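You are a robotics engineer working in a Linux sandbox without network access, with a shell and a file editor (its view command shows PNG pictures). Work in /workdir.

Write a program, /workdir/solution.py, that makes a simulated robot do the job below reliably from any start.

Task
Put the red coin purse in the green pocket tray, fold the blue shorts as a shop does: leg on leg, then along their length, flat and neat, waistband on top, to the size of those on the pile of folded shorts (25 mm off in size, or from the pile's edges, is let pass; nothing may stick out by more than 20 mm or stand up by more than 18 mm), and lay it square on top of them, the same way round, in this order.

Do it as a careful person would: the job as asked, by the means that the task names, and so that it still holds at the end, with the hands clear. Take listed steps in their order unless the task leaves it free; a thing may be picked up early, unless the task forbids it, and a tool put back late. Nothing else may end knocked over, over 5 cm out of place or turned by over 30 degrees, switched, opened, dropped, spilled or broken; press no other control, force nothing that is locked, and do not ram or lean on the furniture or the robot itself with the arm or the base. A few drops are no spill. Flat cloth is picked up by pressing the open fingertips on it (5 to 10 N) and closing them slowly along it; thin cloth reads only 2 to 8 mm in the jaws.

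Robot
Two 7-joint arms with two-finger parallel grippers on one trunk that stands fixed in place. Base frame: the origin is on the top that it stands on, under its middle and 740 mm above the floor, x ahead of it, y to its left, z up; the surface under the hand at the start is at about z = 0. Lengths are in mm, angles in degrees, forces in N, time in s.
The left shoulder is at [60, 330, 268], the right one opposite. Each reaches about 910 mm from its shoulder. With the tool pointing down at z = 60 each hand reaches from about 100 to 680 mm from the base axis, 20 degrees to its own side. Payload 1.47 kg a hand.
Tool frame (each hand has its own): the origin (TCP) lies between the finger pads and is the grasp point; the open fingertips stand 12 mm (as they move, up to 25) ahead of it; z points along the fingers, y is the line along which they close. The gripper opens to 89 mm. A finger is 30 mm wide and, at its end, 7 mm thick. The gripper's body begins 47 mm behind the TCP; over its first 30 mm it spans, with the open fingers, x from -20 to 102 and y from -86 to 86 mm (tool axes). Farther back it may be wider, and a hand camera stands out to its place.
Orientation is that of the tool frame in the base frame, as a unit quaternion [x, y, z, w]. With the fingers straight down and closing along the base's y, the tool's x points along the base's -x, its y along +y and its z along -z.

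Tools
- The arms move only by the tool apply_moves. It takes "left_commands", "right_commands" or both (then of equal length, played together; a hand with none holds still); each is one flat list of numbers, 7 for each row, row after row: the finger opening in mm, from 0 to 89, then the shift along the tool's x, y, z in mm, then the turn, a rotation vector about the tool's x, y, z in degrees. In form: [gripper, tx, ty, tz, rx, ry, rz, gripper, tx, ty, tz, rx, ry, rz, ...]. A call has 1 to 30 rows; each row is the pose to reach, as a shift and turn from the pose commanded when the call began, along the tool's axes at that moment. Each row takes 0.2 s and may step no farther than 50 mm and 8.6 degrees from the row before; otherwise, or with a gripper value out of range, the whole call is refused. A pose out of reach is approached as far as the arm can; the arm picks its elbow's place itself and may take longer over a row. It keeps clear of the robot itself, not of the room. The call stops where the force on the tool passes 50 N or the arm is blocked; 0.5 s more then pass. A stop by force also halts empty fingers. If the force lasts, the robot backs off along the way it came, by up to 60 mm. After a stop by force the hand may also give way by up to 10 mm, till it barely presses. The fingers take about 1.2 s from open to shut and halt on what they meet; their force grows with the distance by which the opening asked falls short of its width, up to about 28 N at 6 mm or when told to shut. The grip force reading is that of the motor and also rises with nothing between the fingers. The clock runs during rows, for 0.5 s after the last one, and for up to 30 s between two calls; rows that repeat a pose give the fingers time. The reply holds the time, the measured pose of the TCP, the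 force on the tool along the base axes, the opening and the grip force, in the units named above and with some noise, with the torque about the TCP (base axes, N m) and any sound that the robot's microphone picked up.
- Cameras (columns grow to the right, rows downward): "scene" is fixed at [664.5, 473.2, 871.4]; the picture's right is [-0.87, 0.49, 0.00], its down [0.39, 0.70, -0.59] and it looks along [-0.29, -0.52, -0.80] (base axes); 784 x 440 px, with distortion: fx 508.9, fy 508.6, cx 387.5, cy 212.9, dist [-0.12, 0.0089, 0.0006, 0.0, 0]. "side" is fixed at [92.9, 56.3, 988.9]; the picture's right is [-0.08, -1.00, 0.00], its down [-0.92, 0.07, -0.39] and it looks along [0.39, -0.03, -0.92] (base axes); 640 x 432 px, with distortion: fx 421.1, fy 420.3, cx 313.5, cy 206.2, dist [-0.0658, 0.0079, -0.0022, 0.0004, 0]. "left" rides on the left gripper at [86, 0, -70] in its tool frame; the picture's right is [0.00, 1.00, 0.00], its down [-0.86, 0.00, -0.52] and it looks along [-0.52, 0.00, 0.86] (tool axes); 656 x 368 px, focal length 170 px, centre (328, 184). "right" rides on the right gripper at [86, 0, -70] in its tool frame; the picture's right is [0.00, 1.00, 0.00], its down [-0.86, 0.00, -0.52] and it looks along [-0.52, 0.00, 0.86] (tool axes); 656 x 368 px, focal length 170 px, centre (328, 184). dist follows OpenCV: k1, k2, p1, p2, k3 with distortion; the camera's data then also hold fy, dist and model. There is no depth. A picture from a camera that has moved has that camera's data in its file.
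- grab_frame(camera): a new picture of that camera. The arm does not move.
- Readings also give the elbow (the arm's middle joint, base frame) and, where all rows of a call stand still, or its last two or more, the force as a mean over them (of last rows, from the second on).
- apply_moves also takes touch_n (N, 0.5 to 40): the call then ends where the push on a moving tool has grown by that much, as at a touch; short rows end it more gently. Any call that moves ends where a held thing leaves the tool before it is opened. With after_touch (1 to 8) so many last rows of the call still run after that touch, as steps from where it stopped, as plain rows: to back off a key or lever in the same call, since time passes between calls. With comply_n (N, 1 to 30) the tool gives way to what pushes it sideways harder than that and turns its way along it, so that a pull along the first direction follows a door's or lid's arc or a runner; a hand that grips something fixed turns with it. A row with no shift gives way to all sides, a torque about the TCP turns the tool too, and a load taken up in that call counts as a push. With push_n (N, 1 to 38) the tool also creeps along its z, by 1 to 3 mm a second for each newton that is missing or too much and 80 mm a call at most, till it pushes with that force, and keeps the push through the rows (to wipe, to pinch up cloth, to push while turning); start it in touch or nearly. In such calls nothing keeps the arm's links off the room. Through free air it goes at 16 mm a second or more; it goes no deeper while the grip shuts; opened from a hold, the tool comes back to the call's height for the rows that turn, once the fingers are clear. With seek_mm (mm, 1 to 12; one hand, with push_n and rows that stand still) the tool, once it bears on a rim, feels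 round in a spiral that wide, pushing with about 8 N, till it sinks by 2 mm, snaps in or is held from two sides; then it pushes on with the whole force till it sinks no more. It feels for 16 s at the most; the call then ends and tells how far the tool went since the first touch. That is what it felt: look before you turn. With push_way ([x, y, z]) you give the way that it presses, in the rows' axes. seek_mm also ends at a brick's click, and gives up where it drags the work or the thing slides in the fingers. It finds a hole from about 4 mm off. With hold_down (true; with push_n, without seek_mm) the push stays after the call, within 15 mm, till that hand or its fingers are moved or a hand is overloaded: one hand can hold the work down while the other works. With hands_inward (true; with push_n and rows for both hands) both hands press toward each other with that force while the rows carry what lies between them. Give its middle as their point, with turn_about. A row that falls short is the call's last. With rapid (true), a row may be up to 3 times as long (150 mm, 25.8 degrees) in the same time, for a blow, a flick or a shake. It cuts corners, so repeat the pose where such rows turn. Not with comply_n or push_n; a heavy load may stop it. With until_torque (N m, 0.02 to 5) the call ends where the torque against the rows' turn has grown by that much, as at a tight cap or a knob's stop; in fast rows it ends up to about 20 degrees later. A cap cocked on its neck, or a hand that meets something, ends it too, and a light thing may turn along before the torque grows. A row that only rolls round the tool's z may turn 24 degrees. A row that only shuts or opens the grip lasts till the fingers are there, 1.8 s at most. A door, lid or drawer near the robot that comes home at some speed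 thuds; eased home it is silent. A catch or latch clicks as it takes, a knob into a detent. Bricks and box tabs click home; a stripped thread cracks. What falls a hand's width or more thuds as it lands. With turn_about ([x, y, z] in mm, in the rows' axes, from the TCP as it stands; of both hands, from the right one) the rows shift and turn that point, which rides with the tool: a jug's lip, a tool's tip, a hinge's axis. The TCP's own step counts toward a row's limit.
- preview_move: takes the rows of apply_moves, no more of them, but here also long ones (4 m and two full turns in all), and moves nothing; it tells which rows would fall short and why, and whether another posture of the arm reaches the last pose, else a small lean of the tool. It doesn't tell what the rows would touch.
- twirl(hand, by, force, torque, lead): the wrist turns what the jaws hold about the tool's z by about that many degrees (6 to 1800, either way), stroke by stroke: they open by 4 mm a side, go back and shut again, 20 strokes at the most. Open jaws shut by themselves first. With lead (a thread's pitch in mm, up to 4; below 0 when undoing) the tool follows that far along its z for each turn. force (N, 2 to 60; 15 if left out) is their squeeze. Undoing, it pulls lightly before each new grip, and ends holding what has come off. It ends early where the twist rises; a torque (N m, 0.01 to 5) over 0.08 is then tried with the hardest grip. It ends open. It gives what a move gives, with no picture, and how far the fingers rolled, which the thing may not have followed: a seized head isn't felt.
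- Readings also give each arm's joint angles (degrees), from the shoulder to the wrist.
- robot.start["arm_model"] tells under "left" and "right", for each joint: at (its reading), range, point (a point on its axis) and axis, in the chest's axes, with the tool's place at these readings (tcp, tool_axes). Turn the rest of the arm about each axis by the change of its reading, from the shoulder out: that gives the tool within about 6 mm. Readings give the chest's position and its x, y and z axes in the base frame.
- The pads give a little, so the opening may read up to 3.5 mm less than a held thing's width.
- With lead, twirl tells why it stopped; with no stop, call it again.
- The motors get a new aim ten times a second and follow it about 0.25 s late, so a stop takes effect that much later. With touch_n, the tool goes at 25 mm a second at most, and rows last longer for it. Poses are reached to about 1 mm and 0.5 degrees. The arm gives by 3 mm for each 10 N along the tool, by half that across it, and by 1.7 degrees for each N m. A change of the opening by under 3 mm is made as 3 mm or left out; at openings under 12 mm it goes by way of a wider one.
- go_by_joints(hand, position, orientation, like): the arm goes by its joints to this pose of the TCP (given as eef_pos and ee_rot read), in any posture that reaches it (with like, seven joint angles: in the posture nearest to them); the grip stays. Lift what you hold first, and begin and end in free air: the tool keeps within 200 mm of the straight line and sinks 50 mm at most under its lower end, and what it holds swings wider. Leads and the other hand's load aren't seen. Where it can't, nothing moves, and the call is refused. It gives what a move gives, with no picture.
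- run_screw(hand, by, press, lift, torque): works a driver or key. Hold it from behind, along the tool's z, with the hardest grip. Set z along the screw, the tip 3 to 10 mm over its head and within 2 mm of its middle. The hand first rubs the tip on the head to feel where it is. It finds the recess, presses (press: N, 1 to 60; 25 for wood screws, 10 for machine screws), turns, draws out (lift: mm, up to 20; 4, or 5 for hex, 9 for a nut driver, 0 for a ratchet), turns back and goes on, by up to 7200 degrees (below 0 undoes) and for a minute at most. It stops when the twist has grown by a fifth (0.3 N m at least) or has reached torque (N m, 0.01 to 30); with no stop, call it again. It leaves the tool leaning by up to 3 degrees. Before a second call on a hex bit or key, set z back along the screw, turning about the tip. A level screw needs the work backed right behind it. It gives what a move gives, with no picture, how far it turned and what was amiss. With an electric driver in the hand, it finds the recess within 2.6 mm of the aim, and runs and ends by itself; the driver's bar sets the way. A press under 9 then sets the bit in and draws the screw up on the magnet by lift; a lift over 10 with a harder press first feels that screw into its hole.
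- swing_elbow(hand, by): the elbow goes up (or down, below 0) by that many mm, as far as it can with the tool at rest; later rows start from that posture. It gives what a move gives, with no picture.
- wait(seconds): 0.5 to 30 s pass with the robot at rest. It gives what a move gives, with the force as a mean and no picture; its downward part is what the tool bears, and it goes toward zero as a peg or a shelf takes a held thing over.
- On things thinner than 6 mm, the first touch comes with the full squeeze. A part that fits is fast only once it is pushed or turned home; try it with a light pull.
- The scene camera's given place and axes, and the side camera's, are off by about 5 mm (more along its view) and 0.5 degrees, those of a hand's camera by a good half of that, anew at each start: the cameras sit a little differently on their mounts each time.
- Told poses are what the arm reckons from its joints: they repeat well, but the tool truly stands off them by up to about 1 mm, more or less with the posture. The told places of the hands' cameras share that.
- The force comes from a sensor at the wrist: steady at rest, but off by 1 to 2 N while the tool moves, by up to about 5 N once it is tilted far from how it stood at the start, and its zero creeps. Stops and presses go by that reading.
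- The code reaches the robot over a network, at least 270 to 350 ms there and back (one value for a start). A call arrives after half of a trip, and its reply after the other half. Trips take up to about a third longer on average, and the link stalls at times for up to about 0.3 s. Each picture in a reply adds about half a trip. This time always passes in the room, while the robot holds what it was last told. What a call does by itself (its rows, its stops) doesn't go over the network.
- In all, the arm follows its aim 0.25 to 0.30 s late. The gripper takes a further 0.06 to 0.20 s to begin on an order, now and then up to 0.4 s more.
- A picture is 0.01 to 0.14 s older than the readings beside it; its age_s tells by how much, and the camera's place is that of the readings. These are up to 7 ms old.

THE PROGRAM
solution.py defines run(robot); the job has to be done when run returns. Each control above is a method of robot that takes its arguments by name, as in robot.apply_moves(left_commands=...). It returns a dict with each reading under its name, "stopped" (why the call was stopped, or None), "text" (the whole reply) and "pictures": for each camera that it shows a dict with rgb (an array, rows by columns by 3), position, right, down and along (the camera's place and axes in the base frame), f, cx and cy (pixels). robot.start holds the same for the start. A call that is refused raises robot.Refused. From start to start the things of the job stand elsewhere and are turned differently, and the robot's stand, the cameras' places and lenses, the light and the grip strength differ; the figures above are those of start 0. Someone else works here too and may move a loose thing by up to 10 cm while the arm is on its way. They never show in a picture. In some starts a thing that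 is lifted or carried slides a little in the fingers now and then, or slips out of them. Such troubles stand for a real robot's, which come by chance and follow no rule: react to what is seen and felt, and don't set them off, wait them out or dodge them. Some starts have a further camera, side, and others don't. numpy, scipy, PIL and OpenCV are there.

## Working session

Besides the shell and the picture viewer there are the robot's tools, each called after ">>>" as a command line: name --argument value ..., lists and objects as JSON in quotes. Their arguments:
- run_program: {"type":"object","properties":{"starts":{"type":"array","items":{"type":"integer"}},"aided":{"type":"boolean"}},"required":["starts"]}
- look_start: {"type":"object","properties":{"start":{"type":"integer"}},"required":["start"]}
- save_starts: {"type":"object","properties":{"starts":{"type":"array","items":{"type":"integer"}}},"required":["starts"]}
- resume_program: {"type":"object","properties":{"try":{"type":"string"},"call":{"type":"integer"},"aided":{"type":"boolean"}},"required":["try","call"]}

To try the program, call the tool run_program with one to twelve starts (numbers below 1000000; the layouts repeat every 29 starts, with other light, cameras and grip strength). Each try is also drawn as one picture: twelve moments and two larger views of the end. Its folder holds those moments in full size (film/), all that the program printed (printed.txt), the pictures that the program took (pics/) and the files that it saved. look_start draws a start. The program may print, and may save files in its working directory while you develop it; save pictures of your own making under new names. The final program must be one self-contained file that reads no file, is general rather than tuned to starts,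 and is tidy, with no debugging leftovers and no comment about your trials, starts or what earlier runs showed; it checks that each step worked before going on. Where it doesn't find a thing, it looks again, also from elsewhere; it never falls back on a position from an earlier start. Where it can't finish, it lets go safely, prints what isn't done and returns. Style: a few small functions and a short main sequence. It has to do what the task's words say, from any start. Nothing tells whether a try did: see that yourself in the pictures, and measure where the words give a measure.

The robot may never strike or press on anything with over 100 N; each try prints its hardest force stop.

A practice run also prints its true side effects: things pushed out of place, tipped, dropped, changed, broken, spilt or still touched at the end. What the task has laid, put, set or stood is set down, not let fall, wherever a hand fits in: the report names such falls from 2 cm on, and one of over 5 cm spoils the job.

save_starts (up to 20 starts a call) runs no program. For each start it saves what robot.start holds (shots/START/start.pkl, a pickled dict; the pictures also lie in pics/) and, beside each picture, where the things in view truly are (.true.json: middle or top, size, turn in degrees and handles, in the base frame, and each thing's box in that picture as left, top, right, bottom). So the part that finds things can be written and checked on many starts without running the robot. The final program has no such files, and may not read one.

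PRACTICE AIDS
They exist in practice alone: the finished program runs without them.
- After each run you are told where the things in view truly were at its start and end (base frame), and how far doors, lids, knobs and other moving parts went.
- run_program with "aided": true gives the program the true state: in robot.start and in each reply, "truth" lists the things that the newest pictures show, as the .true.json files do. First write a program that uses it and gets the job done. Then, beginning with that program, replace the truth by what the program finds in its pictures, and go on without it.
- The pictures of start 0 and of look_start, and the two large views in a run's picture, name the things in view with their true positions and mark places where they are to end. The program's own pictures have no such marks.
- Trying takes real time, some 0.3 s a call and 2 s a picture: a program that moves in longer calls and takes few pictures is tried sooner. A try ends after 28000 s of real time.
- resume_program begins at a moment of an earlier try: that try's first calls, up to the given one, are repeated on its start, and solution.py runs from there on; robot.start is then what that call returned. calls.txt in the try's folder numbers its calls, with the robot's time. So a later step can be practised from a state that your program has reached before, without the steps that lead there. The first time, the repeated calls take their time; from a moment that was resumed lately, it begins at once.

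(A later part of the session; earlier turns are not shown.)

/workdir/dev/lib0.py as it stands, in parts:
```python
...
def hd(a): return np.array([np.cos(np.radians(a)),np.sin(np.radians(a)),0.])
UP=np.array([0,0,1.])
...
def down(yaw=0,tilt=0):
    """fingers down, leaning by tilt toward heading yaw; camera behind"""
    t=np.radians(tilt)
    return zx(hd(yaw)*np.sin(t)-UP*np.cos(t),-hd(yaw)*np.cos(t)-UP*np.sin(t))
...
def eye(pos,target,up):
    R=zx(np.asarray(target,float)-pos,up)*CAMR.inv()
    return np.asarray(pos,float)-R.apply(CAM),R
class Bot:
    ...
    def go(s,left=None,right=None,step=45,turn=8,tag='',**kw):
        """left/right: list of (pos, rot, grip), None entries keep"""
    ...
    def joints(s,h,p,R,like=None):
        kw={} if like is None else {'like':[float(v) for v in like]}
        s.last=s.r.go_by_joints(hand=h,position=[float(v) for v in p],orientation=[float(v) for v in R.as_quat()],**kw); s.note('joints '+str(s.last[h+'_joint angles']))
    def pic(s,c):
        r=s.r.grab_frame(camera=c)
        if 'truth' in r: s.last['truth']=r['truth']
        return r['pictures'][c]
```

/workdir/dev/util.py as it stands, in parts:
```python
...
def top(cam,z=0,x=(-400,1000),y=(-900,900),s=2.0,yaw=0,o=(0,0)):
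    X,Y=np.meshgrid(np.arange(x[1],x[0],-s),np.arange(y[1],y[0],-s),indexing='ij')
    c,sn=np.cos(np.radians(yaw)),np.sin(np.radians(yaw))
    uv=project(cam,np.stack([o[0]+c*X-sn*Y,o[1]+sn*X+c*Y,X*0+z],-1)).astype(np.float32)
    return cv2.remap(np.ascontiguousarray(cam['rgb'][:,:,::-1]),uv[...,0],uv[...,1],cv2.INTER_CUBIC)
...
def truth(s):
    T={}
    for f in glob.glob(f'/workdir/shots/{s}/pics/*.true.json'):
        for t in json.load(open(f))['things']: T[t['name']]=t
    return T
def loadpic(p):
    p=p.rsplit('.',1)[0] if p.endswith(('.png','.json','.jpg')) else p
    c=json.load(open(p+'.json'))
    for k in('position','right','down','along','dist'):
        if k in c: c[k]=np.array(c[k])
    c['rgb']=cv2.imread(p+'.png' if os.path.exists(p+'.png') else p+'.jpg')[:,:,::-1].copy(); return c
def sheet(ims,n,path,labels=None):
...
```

>>> run_program --starts '[0]' --aided true

```text
start 0: the program ran to its end; ended at 33 s after 17 calls; force stops 0; side effects: din shorts is still touched; picture: runs/003_start0/film.png
truly, at the start (base frame, mm): red coin purse middle [443.0, -11.0, 10.0], turned 171.0 degrees; din dish top [364.0, 203.0, 4.0], turned 165.0 degrees; blue shorts middle [676.0, -215.0, 34.0], its own corners (two of the hem, then the upper outer ends) [[723.0, -214.0, 1.0], [683.0, -90.0, 1.0], [582.0, -116.0, 5.0], [592.0, -266.0, 2.0]], the middle of its top edge [638.0, -146.0, 1.0], 18% lying open; green pocket tray middle [364.0, 203.0, 11.0], turned 165.0 degrees; folded beige shorts middle [619.0, 225.0, 30.0], turned 91.0 degrees; folded grey shorts middle [638.0, 239.0, 14.0], turned 88.0 degrees; linen board middle [621.0, 229.0, 3.0], turned 90.0 degrees
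truly, at the end (base frame, mm): red coin purse middle [443.0, -11.0, 10.0], turned 171.0 degrees; din dish top [364.0, 203.0, 4.0], turned 165.0 degrees; blue shorts middle [555.0, -179.0, 607.0], its own corners (two of the hem, then the upper outer ends) [[616.0, -250.0, 363.0], [457.0, -190.0, 367.0], [574.0, -224.0, 675.0], [547.0, -196.0, 743.0]], the middle of its top edge [594.0, -196.0, 710.0], 11% lying open; green pocket tray middle [364.0, 203.0, 11.0], turned 165.0 degrees
 on the row's line, as far along as the tool got
[60s t=19.4]  stop=None l:[401.1, 329.5, 400.0] o=88.8 F=[0.2, 0.1, 0.2] r:[601.3, -258.0, 32.6] o=7.3 F=[-0.7, 1.7, 8.3]
   off 13.2
time: 19.4
left_eef_pos: [401.1, 329.5, 400.0]
left_ee_rot: [0.0, 1.0, 0.001, -0.001]
left_ft_force: [0.2, 0.1, 0.2]
left_mean force: [0.03, -0.05, 0.02]
left_ft_torque: [-0.01, 0.02, 0.0]
left_opening: 88.8
left_gripper_force: 0.1
left_joint angles: [18.8, -25.4, -13.5, 112.2, -5.8, 92.7, -173.6]
left_elbow: [-11.0, 367.1, 555.0]
right_eef_pos: [601.3, -258.0, 32.6]
right_ee_rot: [0.003, 1.0, 0.002, 0.004]
right_ft_force: [-0.7, 1.7, 8.3]
right_mean force: [-0.42, 2.8, 9.17]
right_ft_torque: [-0.02, -0.03, -0.02]
right_opening: 7.3
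right_gripper_force: 24.5
right_joint angles: [2.2, 30.1, 5.6, 111.0, -4.2, 38.6, -169.4]
right_elbow: [251.7, -317.0, 495.0]
right joints allow a turn about the tool's z of: [360.0, -40.0]
chest position: [-0.0, -0.1, 267.9]
chest axes: [[1.0, 0.0, 0.0002], [0.0, 1.0, -0.0001], [-0.0002, 0.0001, 1.0]]
[80s t=22.8]  stop=None l:[401.2, 329.4, 399.9] o=88.8 F=[-0.1, -0.1, 0.1] r:[600.3, -260.9, 295.7] o=5.9 F=[0.0, 0.0, -1.8]
    {'centre': [654.0, -236.0, 133.0], 'corners': [[666.0, -350.0, 37.0], [755.0, -131.0, 3.0], [612.0, -80.0, 2.0], [559.0, -292.0, 188.0]], 'top_z': 299.0, 'own_corners': [[722.0, -218.0, 1.0], [635.0, -99.0, 1.0], [558.0, -288.0, 179.0], [589.0, -265.0, 267.0]], 'lies_open': 0.18, 'neck': [603.0, -270.0, 189.0]}
[108s t=27.6]  stop=None l:[401.2, 329.4, 399.9] o=88.8 F=[-0.2, -0.1, 0.0] r:[520.4, -201.7, 760.2] o=5.9 F=[-0.4, -0.3, -2.7]
    {'centre': [558.0, -179.0, 607.0], 'corners': [[567.0, -283.0, 506.0], [638.0, -192.0, 384.0], [537.0, -87.0, 419.0], [445.0, -181.0, 376.0]], 'top_z': 792.0, 'own_corners': [[622.0, -249.0, 364.0], [466.0, -187.0, 366.0], [575.0, -224.0, 676.0], [547.0, -196.0, 744.0]], 'lies_open': 0.11, 'neck': [595.0, -196.0, 710.0]}
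[132s t=32.6]  stop=None l:[390.1, 104.8, 438.2] o=88.8 F=[0.0, 0.3, 0.1] r:[520.3, -201.5, 760.1] o=5.9 F=[-0.5, 0.0, -2.7]
    {'centre': [555.0, -179.0, 607.0], 'corners': [[592.0, -279.0, 474.0], [616.0, -131.0, 669.0], [519.0, -83.0, 422.0], [436.0, -186.0, 378.0]], 'top_z': 792.0, 'own_corners': [[616.0, -249.0, 363.0], [458.0, -190.0, 367.0], [574.0, -224.0, 675.0], [547.0, -196.0, 743.0]], 'lies_open': 0.11, 'neck': [594.0, -196.0, 710.0]}
[135s t=32.6]  stop=None l:[390.1, 104.8, 438.2] o=88.8 F=[0.0, 0.3, 0.1] r:[520.3, -201.5, 760.1] o=5.9 F=[-0.5, 0.0, -2.7]
```

```bash
cd /workdir; ls -R runs | head -70; cat runs/003_start0/calls.txt | cut -c1-200; grep -v "^left_\|^right_\|^chest" runs/003_start0/printed.txt | cut -c1-400 | head -30
```

```text
runs:
003_start0

runs/003_start0:
calls.txt
film
film.png
pics
printed.txt
solution.py

runs/003_start0/film:
00_0s.png
01_7s.png
02_7s.png
03_15s.png
04_20s.png
05_20s.png
06_23s.png
07_23s.png
08_28s.png
09_33s.png
10_33s.png
11_33s.png

runs/003_start0/pics:
000_left.json
000_left.png
000_right.json
000_right.png
000_scene.json
000_scene.png
000_side.json
000_side.png
002_left.json
002_left.png
003_right.json
003_right.png
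006_right.json
006_right.png
012_right.json
012_right.png
015_scene.json
015_scene.png
017_scene.json
017_scene.png
018_side.json
018_side.png
020_left.json
020_left.png
1 3.1 s apply_moves
2 3.5 s grab_frame
3 4.0 s grab_frame
4 7.4 s apply_moves
5 7.7 s grab_frame
6 9.7 s apply_moves
7 12.0 s apply_moves
8 14.7 s apply_moves
9 19.4 s apply_moves
10 19.8 s grab_frame
11 22.8 s apply_moves
12 23.1 s grab_frame
13 27.6 s apply_moves
14 27.9 s grab_frame
15 28.4 s grab_frame
16 32.6 s apply_moves
17 33.0 s grab_frame
    {'centre': [676.0, -215.0, 34.0], 'corners': [[647.0, -330.0, 1.0], [783.0, -266.0, 34.0], [677.0, -61.0, 2.0], [568.0, -114.0, 3.0]], 'top_z': 115.0, 'own_corners': [[723.0, -214.0, 1.0], [683.0, -90.0, 1.0], [582.0, -116.0, 5.0], [592.0, -266.0, 2.0]], 'lies_open': 0.18, 'neck': [638.0, -146.0, 1.0]}
[3s t=3.1]  stop=None l:[619.9, 224.3, 167.6] o=88.8 F=[0.1, -0.1, 0.1] r:[633.3, -213.6, 197.9] o=88.8 F=[-0.2, 0.0, 0.2]
time: 3.1
left joints allow a turn about the tool's z of: [0.0, -360.0]
right joints allow a turn about the tool's z of: [360.0, 0.0]
['stopped', 'text', 'time', 'left_eef_pos', 'left_ee_rot', 'left_ft_force', 'left_ft_torque', 'left_opening', 'left_gripper_force', 'left_joint angles', 'left_elbow', 'right_eef_pos', 'right_ee_rot', 'right_ft_force', 'right_ft_torque', 'right_opening', 'right_gripper_force', 'right_joint angles', 'right_elbow', "left joints allow a turn about the tool's z of", "right joints allow a turn about the
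[4s t=3.1] pic stop=None l:[619.9, 224.3, 167.6] o=88.8 F=[0.1, -0.1, 0.1] r:[633.3, -213.6, 197.9] o=88.8 F=[-0.2, 0.0, 0.2]
[5s t=3.1] pic stop=None l:[619.9, 224.3, 167.6] o=88.8 F=[0.1, -0.1, 0.1] r:[633.3, -213.6, 197.9] o=88.8 F=[-0.2, 0.0, 0.2]
[8s t=7.4]  stop=None l:[401.2, 329.4, 399.8] o=88.8 F=[0.1, 0.2, -0.1] r:[578.9, -217.1, 125.3] o=88.8 F=[0.2, 0.0, 0.5]
[12s t=9.7]  stop=None l:[401.2, 329.4, 400.0] o=88.8 F=[0.1, 0.1, -0.1] r:[599.7, -259.4, 159.7] o=88.8 F=[-0.1, -0.1, -0.1]
[18s t=12.0]  stop=None l:[401.2, 329.4, 399.9] o=88.8 F=[0.1, 0.0, -0.1] r:[599.6, -259.2, 50.3] o=88.8 F=[-0.5, 0.0, 0.2]
[31s t=14.7]  stop=stopped in row 10 (right hand): the force on the tool changed by as much as was asked; the commanded pose now lies on the row's line, as far along as the tool got l:[401.2, 329.5, 400.0] o=88.8 F=[0.1, -0.1, 0.2] r:[600.7, -258.8, 19.4] o=89.6 F=[-0.1, 0.3, 2.9]
   off 19.4
time: 14.7
right joints allow a turn about the tool's z of: [360.0, -40.0]
stopped in row 10 (right hand): the force on the tool changed by as much as was asked; the commanded pose now lies on the row's line, as far along as the tool got
[60s t=19.4]  stop=None l:[401.1, 329.5, 400.0] o=88.8 F=[0.2, 0.1, 0.2] r:[601.3, -258.0, 32.6] o=7.3 F=[-0.7, 1.7, 8.3]
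   off 13.2
time: 19.4
right joints allow a turn about the tool's z of: [360.0, -40.0]
[80s t=22.8]  stop=None l:[401.2, 329.4, 399.9] o=88.8 F=[-0.1, -0.1, 0.1] r:[600.3, -260.9, 295.7] o=5.9 F=[0.0, 0.0, -1.8]
    {'centre': [654.0, -236.0, 133.0], 'corners': [[666.0, -350.0, 37.0], [755.0, -131.0, 3.0], [612.0, -80.0, 2.0], [559.0, -292.0, 188.0]], 'top_z': 299.0, 'own_corners': [[722.0, -218.0, 1.0], [635.0, -99.0, 1.0], [558.0, -288.0, 179.0], [589.0, -265.0, 267.0]], 'lies_open': 0.18, 'neck': [603.0, -270.0, 189.0]}
[108s t=27.6]  stop=None l:[401.2, 329.4, 399.9] o=88.8 F=[-0.2, -0.1, 0.0] r:[520.4, -201.7, 760.2] o=5.9 F=[-0.4, -0.3, -2.7]
    {'centre': [558.0, -179.0, 607.0], 'corners': [[567.0, -283.0, 506.0], [638.0, -192.0, 384.0], [537.0, -87.0, 419.0], [445.0, -181.0, 376.0]], 'top_z': 792.0, 'own_corners': [[622.0, -249.0, 364.0], [466.0, -187.0, 366.0], [575.0, -224.0, 676.0], [547.0, -196.0, 744.0]], 'lies_open': 0.11, 'neck': [595.0, -196.0, 710.0]}
[132s t=32.6]  stop=None l:[390.1, 104.8, 438.2] o=88.8 F=[0.0, 0.3, 0.1] r:[520.3, -201.5, 760.1] o=5.9 F=[-0.5, 0.0, -2.7]
    {'centre': [555.0, -179.0, 607.0], 'corners': [[592.0, -279.0, 474.0], [616.0, -131.0, 669.0], [519.0, -83.0, 422.0], [436.0, -186.0, 378.0]], 'top_z': 792.0, 'own_corners': [[616.0, -249.0, 363.0], [458.0, -190.0, 367.0], [574.0, -224.0, 675.0], [547.0, -196.0, 743.0]], 'lies_open': 0.11, 'neck': [594.0, -196.0, 710.0]}
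[135s t=32.6]  stop=None l:[390.1, 104.8, 438.2] o=88.8 F=[0.0, 0.3, 0.1] r:[520.3, -201.5, 760.1] o=5.9 F=[-0.5, 0.0, -2.7]
```

View /workdir/runs/003_start0/film.png

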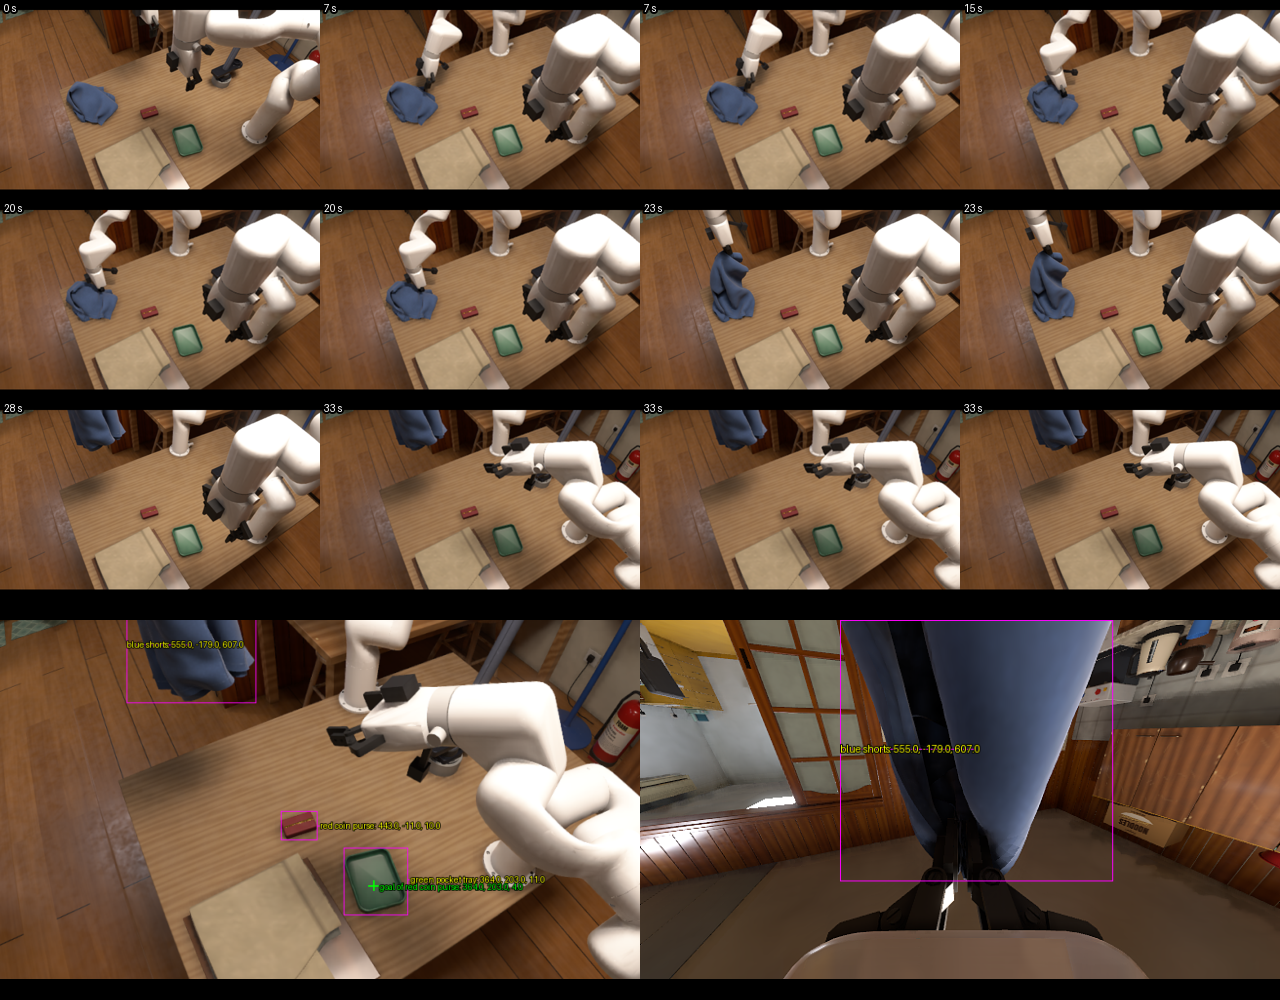

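```bash
cd /workdir/dev; cat > v.py <<'E'
#!/usr/bin/env python3
# v.py run ncols scale name1 name2 ...   (contact sheet of pics)
import sys
from util import *
run=glob.glob(f'/workdir/runs/{sys.argv[1]}*')[0]; n=int(sys.argv[2]); sc=float(sys.argv[3]); names=sys.argv[4:]
fs=sorted(f for f in glob.glob(run+'/pics/*.png') if not os.path.basename(f).startswith('000')) if not names else [f for k in names for f in (sorted(glob.glob(f'{run}/pics/{k}*.png')) or sorted(glob.glob(f'{run}/{k}*.png')))]
ims=[]
for f in fs:
    i=cv2.imread(f)
    if f.endswith(('_left.png','_right.png')): i=i[::-1,::-1]
    k=sc*656/i.shape[1] if '/pics/' in f else sc
    ims.append(cv2.resize(i,None,fx=k,fy=k,interpolation=cv2.INTER_AREA if k<1 else cv2.INTER_CUBIC))
sheet(ims,n,'/workdir/dev/a.png',[os.path.basename(f)[:-4] for f in fs])
E
python3 v.py 003 2 1.3 002 003 006 012 018 020
```

```text
(no output)
```

View /workdir/dev/a.png

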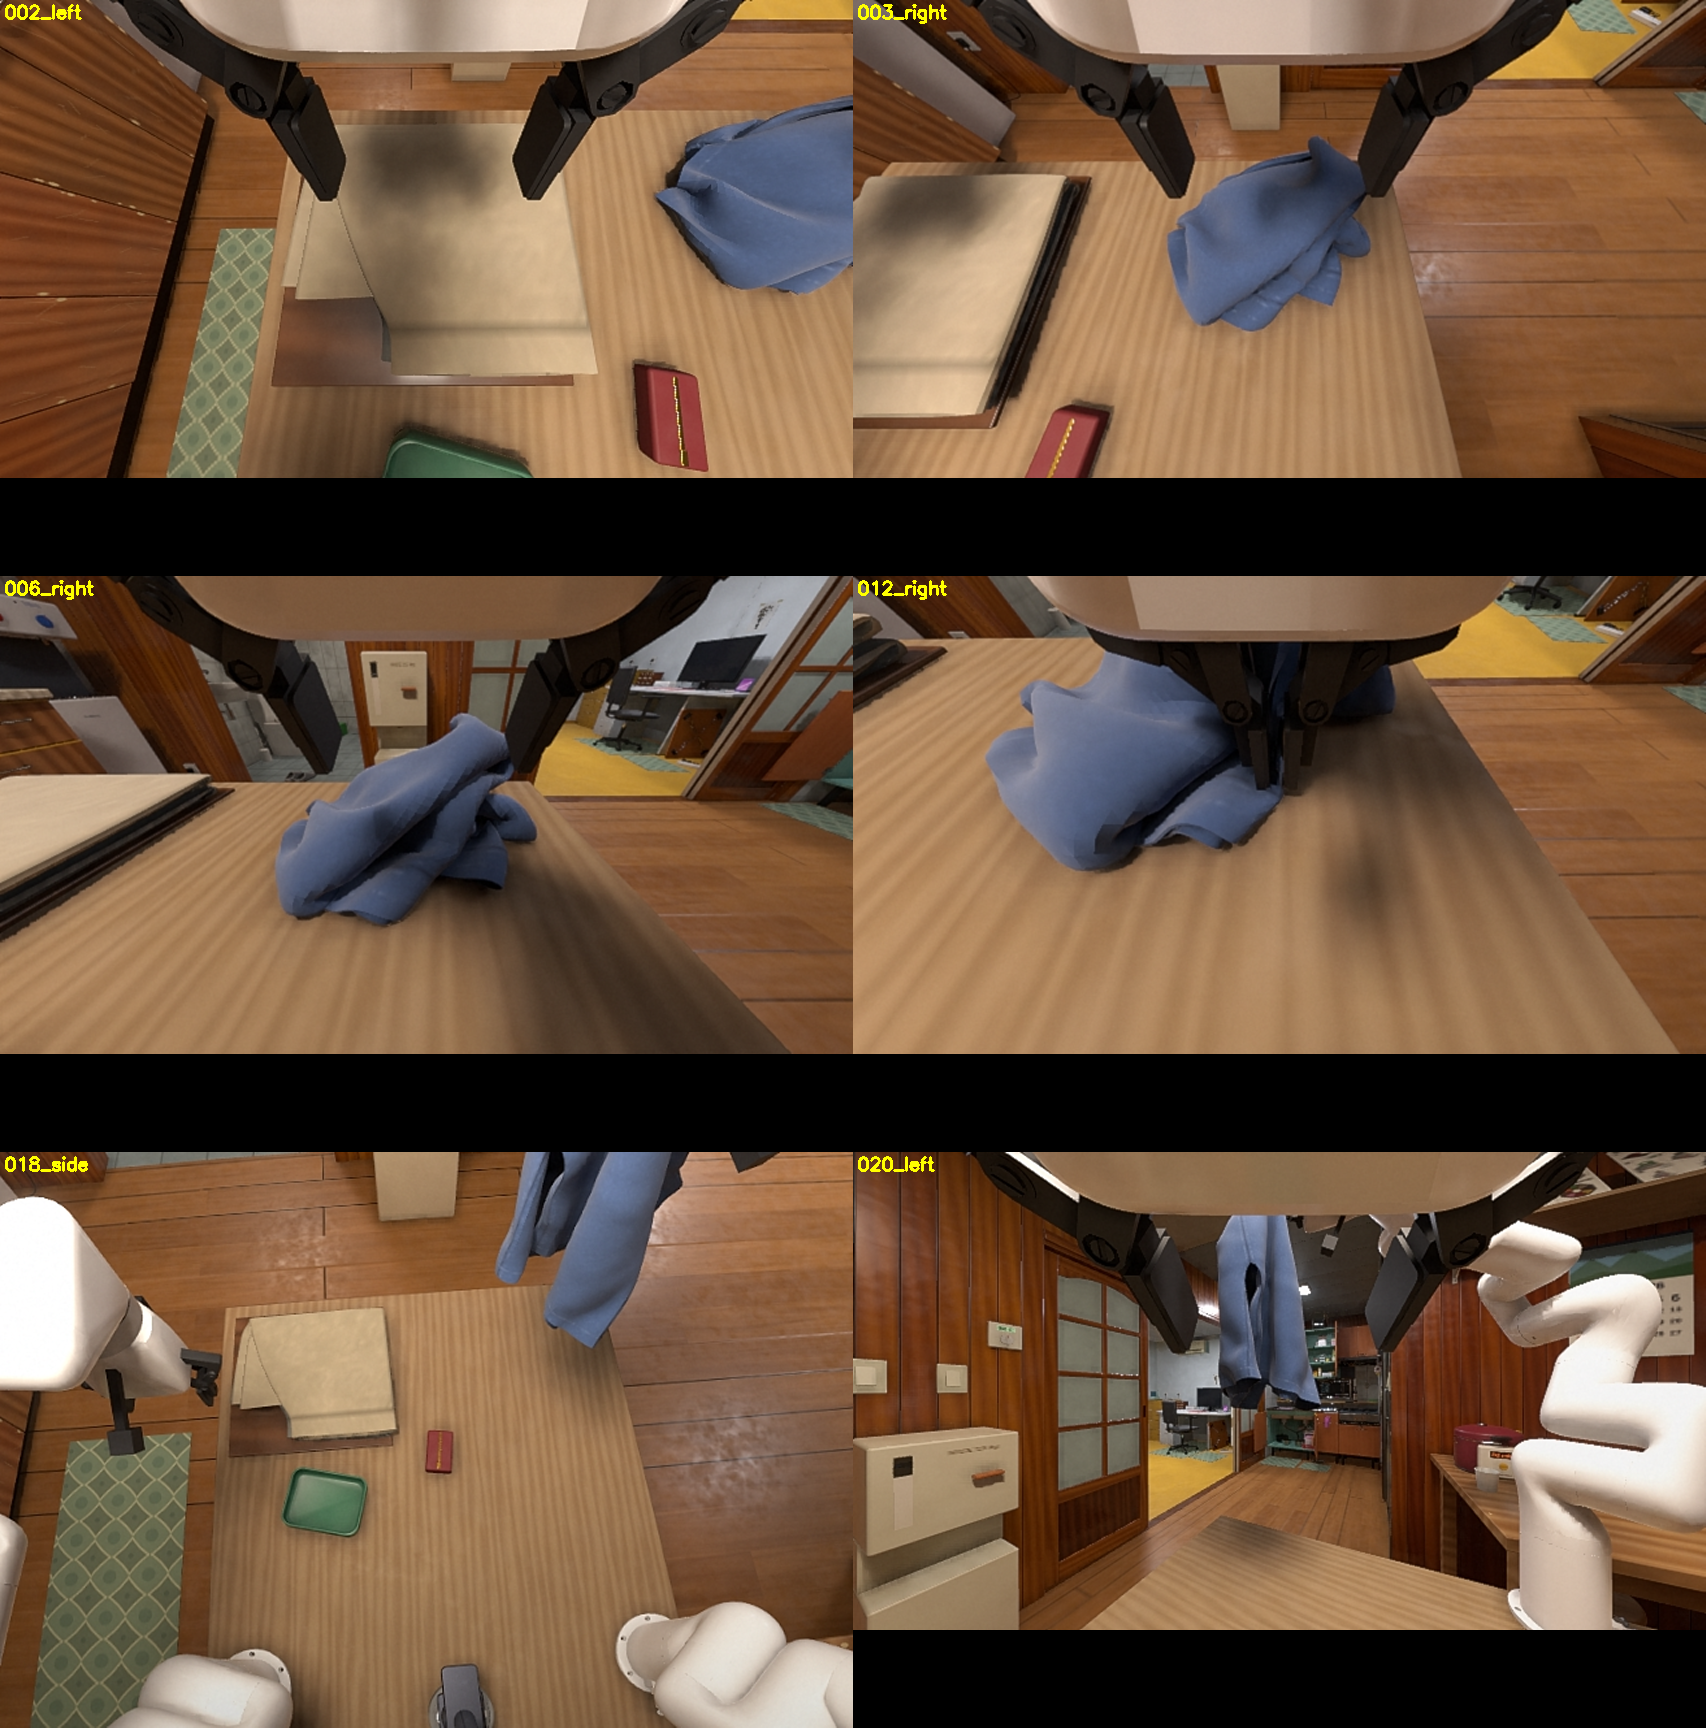

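```bash
cd /workdir; cat > dev/e2.py <<'E'
def run(robot):
    b=Bot(robot); t=b.truth()
    oc=np.array(t['own_corners']); v=oc[0]-oc[2]; a=np.degrees(np.arctan2(v[1],v[0]))+35
    W=oc[3]*[1,1,0]
    inward=a+35
    P=W+hd(inward)*22
    R=down(inward+180)
    b.go(left=([300,330,400],down(-30)))
    b.joints('right',P+UP*170,R,like=[0,0,0,90,0,60,0])
    b.pic('right')
    b.go(right=(P+UP*36,R,40))
    b.pic('right')
    b.go(right=(P+UP*10,R,40),touch_n=4,step=5)
    b.go(right=[(None,None,g) for g in (40,20,0)],push_n=7)
    b.pic('right')
    b.go(right=[(P+UP*500,R),([450,-150,700],down(180))])
    b.joints('left',*eye([300,230,420],[450,-150,400],[0,0,-1]))
    for k in range(4):
        b.pic('left'); b.truth()
        if k<3: b.go(right=(None,down(180+(-90,60,120)[k])),turn=22)
E
cat dev/lib0.py dev/e2.py > solution.py; cd dev; python3 -c "
from util import *
a=top(loadpic('../runs/003_start0/pics/002_left.png'),z=38,x=(430,800),y=(30,430),s=0.5)
b=top(loadpic('../runs/003_start0/pics/018_side.png'),z=38,x=(430,800),y=(30,430),s=0.5)
sheet([a,b],2,'a.png')"
```

```text
(no output)
```

View /workdir/dev/a.png

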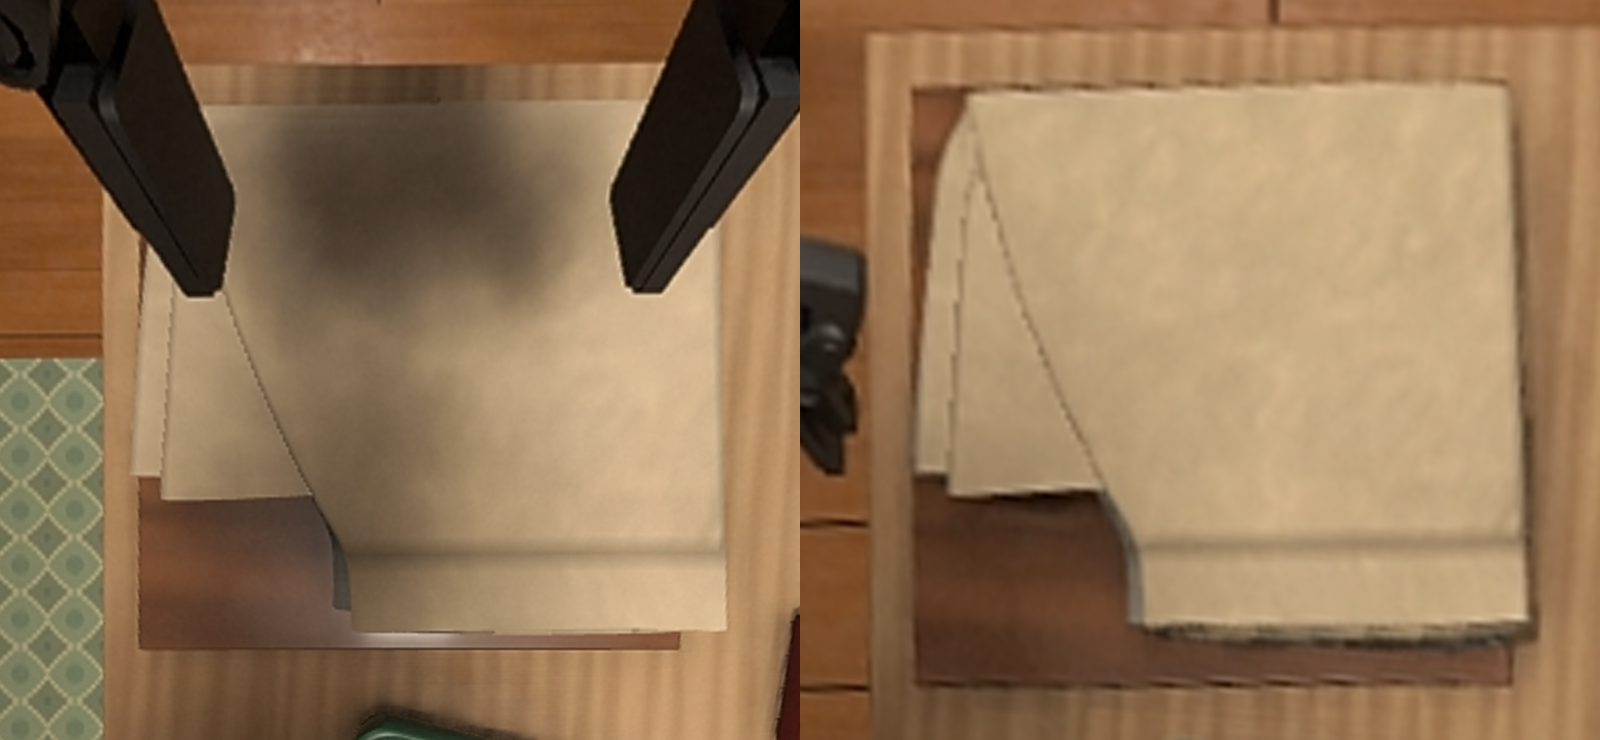

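>>> run_program --starts '[5,3,4,14]' --aided true

```text
start 5: the program ran to its end; ended at 33 s after 17 calls; force stops 0; side effects: din shorts is still touched; picture: runs/004_start5/film.png
truly, at the start (base frame, mm): red coin purse middle [447.0, 10.0, 10.0], turned -150.0 degrees; din dish top [370.0, 157.0, 4.0], turned -170.0 degrees; blue shorts middle [639.0, -218.0, 34.0], its own corners (two of the hem, then the upper outer ends) [[682.0, -237.0, 1.0], [698.0, -108.0, 1.0], [595.0, -89.0, 5.0], [542.0, -229.0, 2.0]], the middle of its top edge [634.0, -140.0, 1.0], 18% lying open; green pocket tray middle [370.0, 157.0, 11.0], turned -170.0 degrees; folded beige shorts middle [619.0, 233.0, 30.0], turned 90.0 degrees; folded grey shorts middle [638.0, 247.0, 14.0], turned 88.0 degrees; linen board middle [621.0, 237.0, 3.0], turned 89.0 degrees
truly, at the end (base frame, mm): red coin purse middle [447.0, 10.0, 10.0], turned -150.0 degrees; din dish top [370.0, 157.0, 4.0], turned -170.0 degrees; blue shorts middle [555.0, -193.0, 276.0], its own corners (two of the hem, then the upper outer ends) [[579.0, -243.0, 1.0], [579.0, -112.0, 87.0], [566.0, -262.0, 362.0], [493.0, -243.0, 234.0]], the middle of its top edge [551.0, -240.0, 373.0], 11% lying open; green pocket tray middle [370.0, 157.0, 11.0], turned -170.0 degrees
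, 330.3, 399.7] o=88.8 F=[0.3, -0.4, -0.1] r:[563.5, -225.7, 36.0] o=40.3 F=[0.2, -0.2, 1.0]
[22s t=10.3]  stop=stopped in row 4 (right hand): the force on the tool changed by as much as was asked; the commanded pose now lies on the row's line, as far along as the tool got l:[299.9, 330.3, 399.7] o=88.8 F=[0.3, -0.4, 0.0] r:[564.9, -225.2, 30.9] o=38.9 F=[0.2, -0.9, 2.1]
   off 20.9
[39s t=12.9]  stop=None l:[299.9, 330.3, 399.8] o=88.8 F=[0.3, -0.4, -0.1] r:[565.4, -223.1, 31.5] o=7.1 F=[0.5, 2.2, 6.6]
[70s t=17.1]  stop=None l:[299.9, 330.3, 399.7] o=88.8 F=[0.2, -0.3, -0.2] r:[564.7, -222.3, 494.5] o=5.7 F=[0.1, 0.2, -2.4]
   off 246.2
[105s t=23.7] joints [3.7, -54.3, 2.6, 142.4, 54.7, 69.1, 107.1] stop=None l:[338.5, 131.0, 451.8] o=88.8 F=[-0.1, -0.3, 0.0] r:[564.9, -222.6, 494.5] o=5.7 F=[0.1, 0.2, -2.4]
    {'centre': [601.0, -225.0, 332.0], 'corners': [[566.0, -317.0, 169.0], [713.0, -251.0, 120.0], [622.0, -119.0, 391.0], [498.0, -241.0, 415.0]], 'top_z': 502.0, 'own_corners': [[611.0, -217.0, 100.0], [696.0, -239.0, 105.0], [541.0, -188.0, 359.0], [502.0, -244.0, 407.0]], 'lies_open': 0.1, 'neck': [575.0, -162.0, 387.0]}
[125s t=26.9]  stop=None l:[338.5, 131.0, 451.8] o=88.8 F=[-0.1, -0.3, 0.0] r:[565.9, -222.6, 495.1] o=4.0 F=[0.3, 0.0, -2.3]
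    {'centre': [552.0, -250.0, 328.0], 'corners': [[468.0, -324.0, 114.0], [642.0, -314.0, 386.0], [584.0, -156.0, 423.0], [494.0, -170.0, 166.0]], 'top_z': 500.0, 'own_corners': [[545.0, -260.0, 95.0], [487.0, -315.0, 99.0], [610.0, -209.0, 360.0], [574.0, -154.0, 412.0]], 'lies_open': 0.1, 'neck': [619.0, -253.0, 384.0]}
[143s t=29.7]  stop=None l:[338.4, 130.9, 451.8] o=88.8 F=[-0.2, -0.5, 0.1] r:[564.9, -222.4, 495.5] o=3.1 F=[0.1, 0.8, -1.4]
    {'centre': [583.0, -200.0, 277.0], 'corners': [[562.0, -299.0, 59.0], [673.0, -292.0, 138.0], [623.0, -96.0, 192.0], [494.0, -165.0, 384.0]], 'top_z': 497.0, 'own_corners': [[563.0, -253.0, 1.0], [648.0, -150.0, 88.0], [540.0, -256.0, 366.0], [502.0, -206.0, 237.0]], 'lies_open': 0.11, 'neck': [545.0, -228.0, 375.0]}
[156s t=32.0]  stop=None l:[338.4, 131.0, 451.8] o=88.8 F=[-0.2, -0.5, 0.2] r:[565.2, -222.7, 495.0] o=3.1 F=[0.2, 0.3, -1.9]
    {'centre': [554.0, -192.0, 277.0], 'corners': [[622.0, -263.0, 58.0], [649.0, -142.0, 134.0], [489.0, -106.0, 215.0], [474.0, -244.0, 383.0]], 'top_z': 498.0, 'own_corners': [[582.0, -246.0, 1.0], [560.0, -114.0, 88.0], [576.0, -260.0, 363.0], [500.0, -254.0, 236.0]], 'lies_open': 0.11, 'neck': [557.0, -239.0, 374.0]}

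start 3: the program ran to its end; ended at 34 s after 17 calls; force stops 0; side effects: din shorts is still touched; picture: runs/004_start3/film.png
truly, at the start (base frame, mm): red coin purse middle [383.0, -444.0, 10.0], turned 132.0 degrees; din dish top [454.0, -200.0, 4.0], turned 131.0 degrees; blue shorts middle [416.0, -709.0, 34.0], its own corners (two of the hem, then the upper outer ends) [[444.0, -746.0, 1.0], [520.0, -640.0, 1.0], [440.0, -575.0, 5.0], [325.0, -671.0, 2.0]], the middle of its top edge [448.0, -638.0, 1.0], 18% lying open; green pocket tray middle [454.0, -200.0, 11.0], turned 131.0 degrees; folded beige shorts middle [655.0, -358.0, 30.0], turned 43.0 degrees; folded grey shorts middle [677.0, -365.0, 14.0], turned 41.0 degrees; linen board middle [660.0, -357.0, 3.0], turned 42.0 degrees
truly, at the end (base frame, mm): red coin purse middle [383.0, -444.0, 10.0], turned 132.0 degrees; din dish top [454.0, -200.0, 4.0], turned 131.0 degrees; blue shorts middle [401.0, -359.0, 390.0], its own corners (two of the hem, then the upper outer ends) [[496.0, -371.0, 115.0], [412.0, -321.0, 191.0], [402.0, -421.0, 470.0], [299.0, -384.0, 358.0]], the middle of its top edge [372.0, -400.0, 490.0], 13% lying open
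7] o=88.8 F=[-0.2, 0.1, 0.0] r:[346.3, -678.3, 36.8] o=38.8 F=[0.1, -0.1, 0.8]
[25s t=11.3]  stop=stopped in row 3 (right hand): the force on the tool changed by as much as was asked; the commanded pose now lies on the row's line, as far along as the tool got l:[300.2, 330.0, 399.8] o=88.8 F=[-0.2, 0.0, -0.1] r:[346.7, -679.5, 31.7] o=38.8 F=[-0.2, 0.0, 2.2]
   off 21.8
[45s t=14.0]  stop=None l:[300.2, 330.0, 399.8] o=88.8 F=[-0.2, 0.0, -0.1] r:[347.5, -678.8, 31.1] o=7.6 F=[1.1, 2.0, 6.8]
[84s t=19.4]  stop=None l:[300.2, 330.1, 399.8] o=88.8 F=[-0.1, 0.1, -0.1] r:[406.5, -383.2, 608.2] o=3.6 F=[0.1, 0.0, -2.1]
   off 254.4
[115s t=26.0] joints [3.8, -54.0, 2.5, 142.2, 54.5, 69.1, 107.2] stop=None l:[339.2, 131.0, 452.2] o=88.8 F=[1.0, -0.4, -1.8] r:[406.6, -383.6, 608.2] o=3.6 F=[0.2, 0.0, -2.4]
    {'centre': [434.0, -390.0, 396.0], 'corners': [[319.0, -411.0, 226.0], [383.0, -482.0, 123.0], [542.0, -321.0, 287.0], [519.0, -288.0, 280.0]], 'top_z': 616.0, 'own_corners': [[390.0, -471.0, 119.0], [467.0, -384.0, 199.0], [379.0, -356.0, 471.0], [446.0, -299.0, 360.0]], 'lies_open': 0.12, 'neck': [415.0, -345.0, 493.0]}
[129s t=28.3]  stop=None l:[339.2, 131.0, 452.0] o=88.8 F=[1.1, -0.4, -1.8] r:[407.0, -384.2, 608.0] o=3.6 F=[0.2, 0.7, -2.8]
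    {'centre': [405.0, -403.0, 395.0], 'corners': [[383.0, -500.0, 252.0], [479.0, -502.0, 272.0], [423.0, -279.0, 224.0], [340.0, -304.0, 127.0]], 'top_z': 616.0, 'own_corners': [[347.0, -315.0, 122.0], [392.0, -426.0, 195.0], [441.0, -362.0, 470.0], [491.0, -445.0, 360.0]], 'lies_open': 0.12, 'neck': [450.0, -398.0, 492.0]}
[145s t=31.1]  stop=None l:[339.2, 131.0, 452.0] o=88.8 F=[1.2, -0.5, -1.7] r:[406.9, -384.0, 608.2] o=3.2 F=[1.0, 0.2, -3.1]
    {'centre': [423.0, -358.0, 392.0], 'corners': [[311.0, -367.0, 374.0], [491.0, -462.0, 227.0], [539.0, -362.0, 122.0], [329.0, -276.0, 280.0]], 'top_z': 615.0, 'own_corners': [[526.0, -361.0, 118.0], [422.0, -337.0, 192.0], [380.0, -420.0, 478.0], [320.0, -362.0, 359.0]], 'lies_open': 0.13, 'neck': [372.0, -383.0, 495.0]}
[160s t=33.7]  stop=None l:[339.2, 131.0, 452.1] o=88.8 F=[1.3, -0.3, -1.9] r:[407.1, -384.0, 608.3] o=3.2 F=[0.2, 0.5, -2.3]
    {'centre': [392.0, -356.0, 390.0], 'corners': [[296.0, -417.0, 376.0], [512.0, -403.0, 214.0], [496.0, -286.0, 120.0], [263.0, -335.0, 283.0]], 'top_z': 614.0, 'own_corners': [[485.0, -292.0, 116.0], [384.0, -339.0, 188.0], [407.0, -422.0, 471.0], [301.0, -411.0, 361.0]], 'lies_open': 0.14, 'neck': [375.0, -405.0, 491.0]}

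start 4: the program ran to its end; ended at 35 s after 17 calls; force stops 0; side effects: din shorts is still touched; picture: runs/004_start4/film.png
truly, at the start (base frame, mm): red coin purse middle [362.0, -324.0, 10.0], turned 133.0 degrees; din dish top [521.0, -79.0, 4.0], turned 148.0 degrees; blue shorts middle [415.0, -639.0, 34.0], its own corners (two of the hem, then the upper outer ends) [[443.0, -676.0, 1.0], [520.0, -571.0, 1.0], [440.0, -505.0, 5.0], [324.0, -600.0, 2.0]], the middle of its top edge [448.0, -568.0, 1.0], 18% lying open; green pocket tray middle [521.0, -79.0, 11.0], turned 148.0 degrees; folded beige shorts middle [664.0, -282.0, 30.0], turned 49.0 degrees; folded grey shorts middle [685.0, -285.0, 14.0], turned 47.0 degrees; linen board middle [669.0, -280.0, 3.0], turned 48.0 degrees
truly, at the end (base frame, mm): red coin purse middle [362.0, -324.0, 10.0], turned 133.0 degrees; din dish top [521.0, -79.0, 4.0], turned 148.0 degrees; blue shorts middle [407.0, -328.0, 396.0], its own corners (two of the hem, then the upper outer ends) [[405.0, -384.0, 108.0], [450.0, -250.0, 209.0], [371.0, -371.0, 470.0], [334.0, -312.0, 351.0]], the middle of its top edge [346.0, -339.0, 501.0], 11% lying open
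8.7 F=[-0.1, -0.4, 0.0] r:[344.2, -607.3, 36.1] o=38.8 F=[0.2, 0.0, 1.1]
[27s t=12.1]  stop=stopped in row 3 (right hand): the force on the tool changed by as much as was asked; the commanded pose now lies on the row's line, as far along as the tool got l:[300.2, 329.3, 400.8] o=88.7 F=[0.0, -0.3, 0.0] r:[344.8, -607.6, 30.9] o=38.8 F=[-0.2, -0.5, 2.3]
   off 20.9
[44s t=14.6]  stop=None l:[300.1, 329.4, 400.7] o=88.7 F=[0.1, -0.5, 0.0] r:[346.2, -607.0, 30.6] o=7.1 F=[0.6, 2.0, 8.2]
[84s t=20.0]  stop=None l:[300.2, 329.4, 400.8] o=88.7 F=[0.0, -0.2, -0.2] r:[409.4, -355.5, 607.2] o=4.1 F=[0.2, -0.1, -2.7]
   off 229.1
[117s t=26.6] joints [4.4, -53.9, 2.3, 142.1, 54.3, 68.7, 107.6] stop=None l:[339.4, 130.4, 452.3] o=88.7 F=[0.0, -0.1, -0.6] r:[409.5, -355.9, 607.4] o=4.1 F=[0.1, 0.0, -2.8]
    {'centre': [447.0, -371.0, 455.0], 'corners': [[359.0, -447.0, 281.0], [544.0, -424.0, 249.0], [503.0, -275.0, 520.0], [351.0, -353.0, 524.0]], 'top_z': 625.0, 'own_corners': [[467.0, -356.0, 218.0], [528.0, -409.0, 234.0], [411.0, -309.0, 476.0], [351.0, -365.0, 513.0]], 'lies_open': 0.11, 'neck': [442.0, -298.0, 511.0]}
[135s t=28.9]  stop=None l:[339.2, 130.4, 452.3] o=88.7 F=[-0.1, -0.1, -0.6] r:[409.4, -355.8, 607.3] o=3.7 F=[-0.3, 0.2, -2.7]
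    {'centre': [399.0, -377.0, 402.0], 'corners': [[318.0, -447.0, 257.0], [496.0, -441.0, 522.0], [456.0, -286.0, 173.0], [319.0, -284.0, 267.0]], 'top_z': 620.0, 'own_corners': [[446.0, -324.0, 118.0], [311.0, -425.0, 220.0], [460.0, -363.0, 474.0], [444.0, -424.0, 352.0]], 'lies_open': 0.12, 'neck': [457.0, -399.0, 501.0]}
[152s t=31.8]  stop=None l:[339.2, 130.3, 452.3] o=88.7 F=[-0.1, -0.3, -0.5] r:[409.0, -355.5, 607.1] o=3.1 F=[0.3, -0.1, -2.1]
    {'centre': [429.0, -339.0, 397.0], 'corners': [[363.0, -417.0, 165.0], [493.0, -446.0, 261.0], [511.0, -288.0, 259.0], [361.0, -248.0, 515.0]], 'top_z': 618.0, 'own_corners': [[376.0, -379.0, 111.0], [511.0, -316.0, 210.0], [376.0, -335.0, 470.0], [390.0, -275.0, 352.0]], 'lies_open': 0.11, 'neck': [384.0, -297.0, 503.0]}
[163s t=33.8]  stop=None l:[339.3, 130.4, 452.3] o=88.7 F=[0.0, -0.1, -0.3] r:[409.5, -356.4, 607.3] o=3.1 F=[-0.2, -0.3, -2.8]
    {'centre': [406.0, -330.0, 396.0], 'corners': [[299.0, -364.0, 520.0], [476.0, -410.0, 174.0], [521.0, -288.0, 263.0], [369.0, -246.0, 281.0]], 'top_z': 619.0, 'own_corners': [[439.0, -382.0, 108.0], [406.0, -249.0, 207.0], [376.0, -379.0, 472.0], [331.0, -351.0, 353.0]], 'lies_open': 0.11, 'neck': [345.0, -355.0, 505.0]}

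start 14: the program ran to its end; ended at 32 s after 17 calls; force stops 0; side effects: din shorts is still touched; picture: runs/004_start14/film.png
truly, at the start (base frame, mm): red coin purse middle [485.0, -38.0, 10.0], turned -164.0 degrees; din dish top [382.0, 175.0, 4.0], turned 180.0 degrees; blue shorts middle [681.0, -211.0, 34.0], its own corners (two of the hem, then the upper outer ends) [[727.0, -218.0, 1.0], [709.0, -89.0, 1.0], [605.0, -97.0, 5.0], [589.0, -246.0, 2.0]], the middle of its top edge [655.0, -137.0, 1.0], 18% lying open; green pocket tray middle [382.0, 175.0, 11.0], turned 180.0 degrees; folded beige shorts middle [617.0, 209.0, 30.0], turned 91.0 degrees; folded grey shorts middle [635.0, 224.0, 14.0], turned 88.0 degrees; linen board middle [619.0, 213.0, 3.0], turned 90.0 degrees
truly, at the end (base frame, mm): red coin purse middle [485.0, -38.0, 10.0], turned -164.0 degrees; din dish top [382.0, 175.0, 4.0], turned 180.0 degrees; blue shorts middle [604.0, -208.0, 240.0], its own corners (two of the hem, then the upper outer ends) [[550.0, -309.0, 2.0], [689.0, -156.0, 54.0], [576.0, -261.0, 317.0], [504.0, -173.0, 210.0]], the middle of its top edge [558.0, -231.0, 340.0], 13% lying open
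p=None l:[299.6, 330.1, 399.5] o=88.8 F=[0.1, 0.0, 0.0] r:[608.1, -236.4, 36.5] o=40.1 F=[0.0, -0.6, 0.6]
[24s t=9.9]  stop=stopped in row 4 (right hand): the force on the tool changed by as much as was asked; the commanded pose now lies on the row's line, as far along as the tool got l:[299.6, 330.1, 399.5] o=88.8 F=[0.3, 0.2, 0.0] r:[609.7, -236.7, 31.2] o=40.1 F=[-0.3, -0.5, 1.8]
   off 21.2
[40s t=12.4]  stop=None l:[299.6, 330.1, 399.5] o=88.8 F=[0.2, 0.0, 0.1] r:[610.4, -234.4, 30.8] o=6.7 F=[-1.1, 0.9, 7.5]
[69s t=16.4]  stop=None l:[299.6, 330.0, 399.4] o=88.8 F=[0.4, 0.1, 0.1] r:[609.2, -237.1, 454.1] o=3.6 F=[0.1, -0.2, -2.5]
   off 305.6
[100s t=22.9] joints [4.2, -54.1, 2.4, 142.2, 54.1, 68.7, 107.7] stop=None l:[339.2, 131.2, 452.5] o=88.8 F=[0.4, 0.1, 0.1] r:[609.3, -237.1, 454.5] o=3.6 F=[0.0, -0.3, -2.3]
    {'centre': [638.0, -228.0, 250.0], 'corners': [[634.0, -350.0, 35.0], [765.0, -258.0, 84.0], [608.0, -116.0, 238.0], [570.0, -258.0, 41.0]], 'top_z': 464.0, 'own_corners': [[591.0, -314.0, 1.0], [746.0, -247.0, 69.0], [582.0, -204.0, 319.0], [624.0, -119.0, 220.0]], 'lies_open': 0.12, 'neck': [600.0, -188.0, 346.0]}
[119s t=26.1]  stop=None l:[339.1, 131.1, 452.5] o=88.8 F=[0.3, -0.1, -0.3] r:[610.1, -236.8, 455.5] o=3.6 F=[-0.2, 0.0, -2.4]
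    {'centre': [609.0, -266.0, 249.0], 'corners': [[527.0, -374.0, 83.0], [722.0, -283.0, 230.0], [564.0, -163.0, 19.0], [511.0, -321.0, 100.0]], 'top_z': 464.0, 'own_corners': [[569.0, -174.0, 1.0], [546.0, -362.0, 68.0], [651.0, -225.0, 321.0], [714.0, -297.0, 221.0]], 'lies_open': 0.13, 'neck': [660.0, -250.0, 348.0]}
[134s t=29.0]  stop=None l:[339.1, 131.1, 452.5] o=88.8 F=[0.4, 0.0, 0.0] r:[609.9, -236.5, 454.6] o=3.1 F=[-0.2, -0.2, -2.6]
    {'centre': [628.0, -214.0, 244.0], 'corners': [[715.0, -281.0, 94.0], [738.0, -205.0, 109.0], [578.0, -111.0, 224.0], [516.0, -276.0, 2.0]], 'top_z': 463.0, 'own_corners': [[527.0, -284.0, 2.0], [737.0, -232.0, 60.0], [573.0, -215.0, 316.0], [594.0, -107.0, 217.0]], 'lies_open': 0.13, 'neck': [587.0, -186.0, 342.0]}
[146s t=31.0]  stop=None l:[339.1, 131.1, 452.5] o=88.8 F=[0.4, 0.2, -0.1] r:[609.8, -237.0, 455.1] o=2.9 F=[-0.2, -0.2, -2.3]
    {'centre': [595.0, -207.0, 240.0], 'corners': [[536.0, -308.0, 3.0], [690.0, -210.0, 83.0], [663.0, -116.0, 65.0], [491.0, -206.0, 220.0]], 'top_z': 463.0, 'own_corners': [[550.0, -309.0, 2.0], [642.0, -127.0, 52.0], [581.0, -267.0, 319.0], [493.0, -225.0, 214.0]], 'lies_open': 0.13, 'neck': [558.0, -242.0, 343.0]}
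```

```bash
cd /workdir/dev; ls ../runs/004_start4/pics | grep png | tr '\n' ' '; python3 v.py 004_start4 3 1.0
```

```text
000_left.png 000_right.png 000_scene.png 000_side.png 004_right.png 006_right.png 010_right.png 015_left.png 017_left.png 020_left.png 022_left.png 
```

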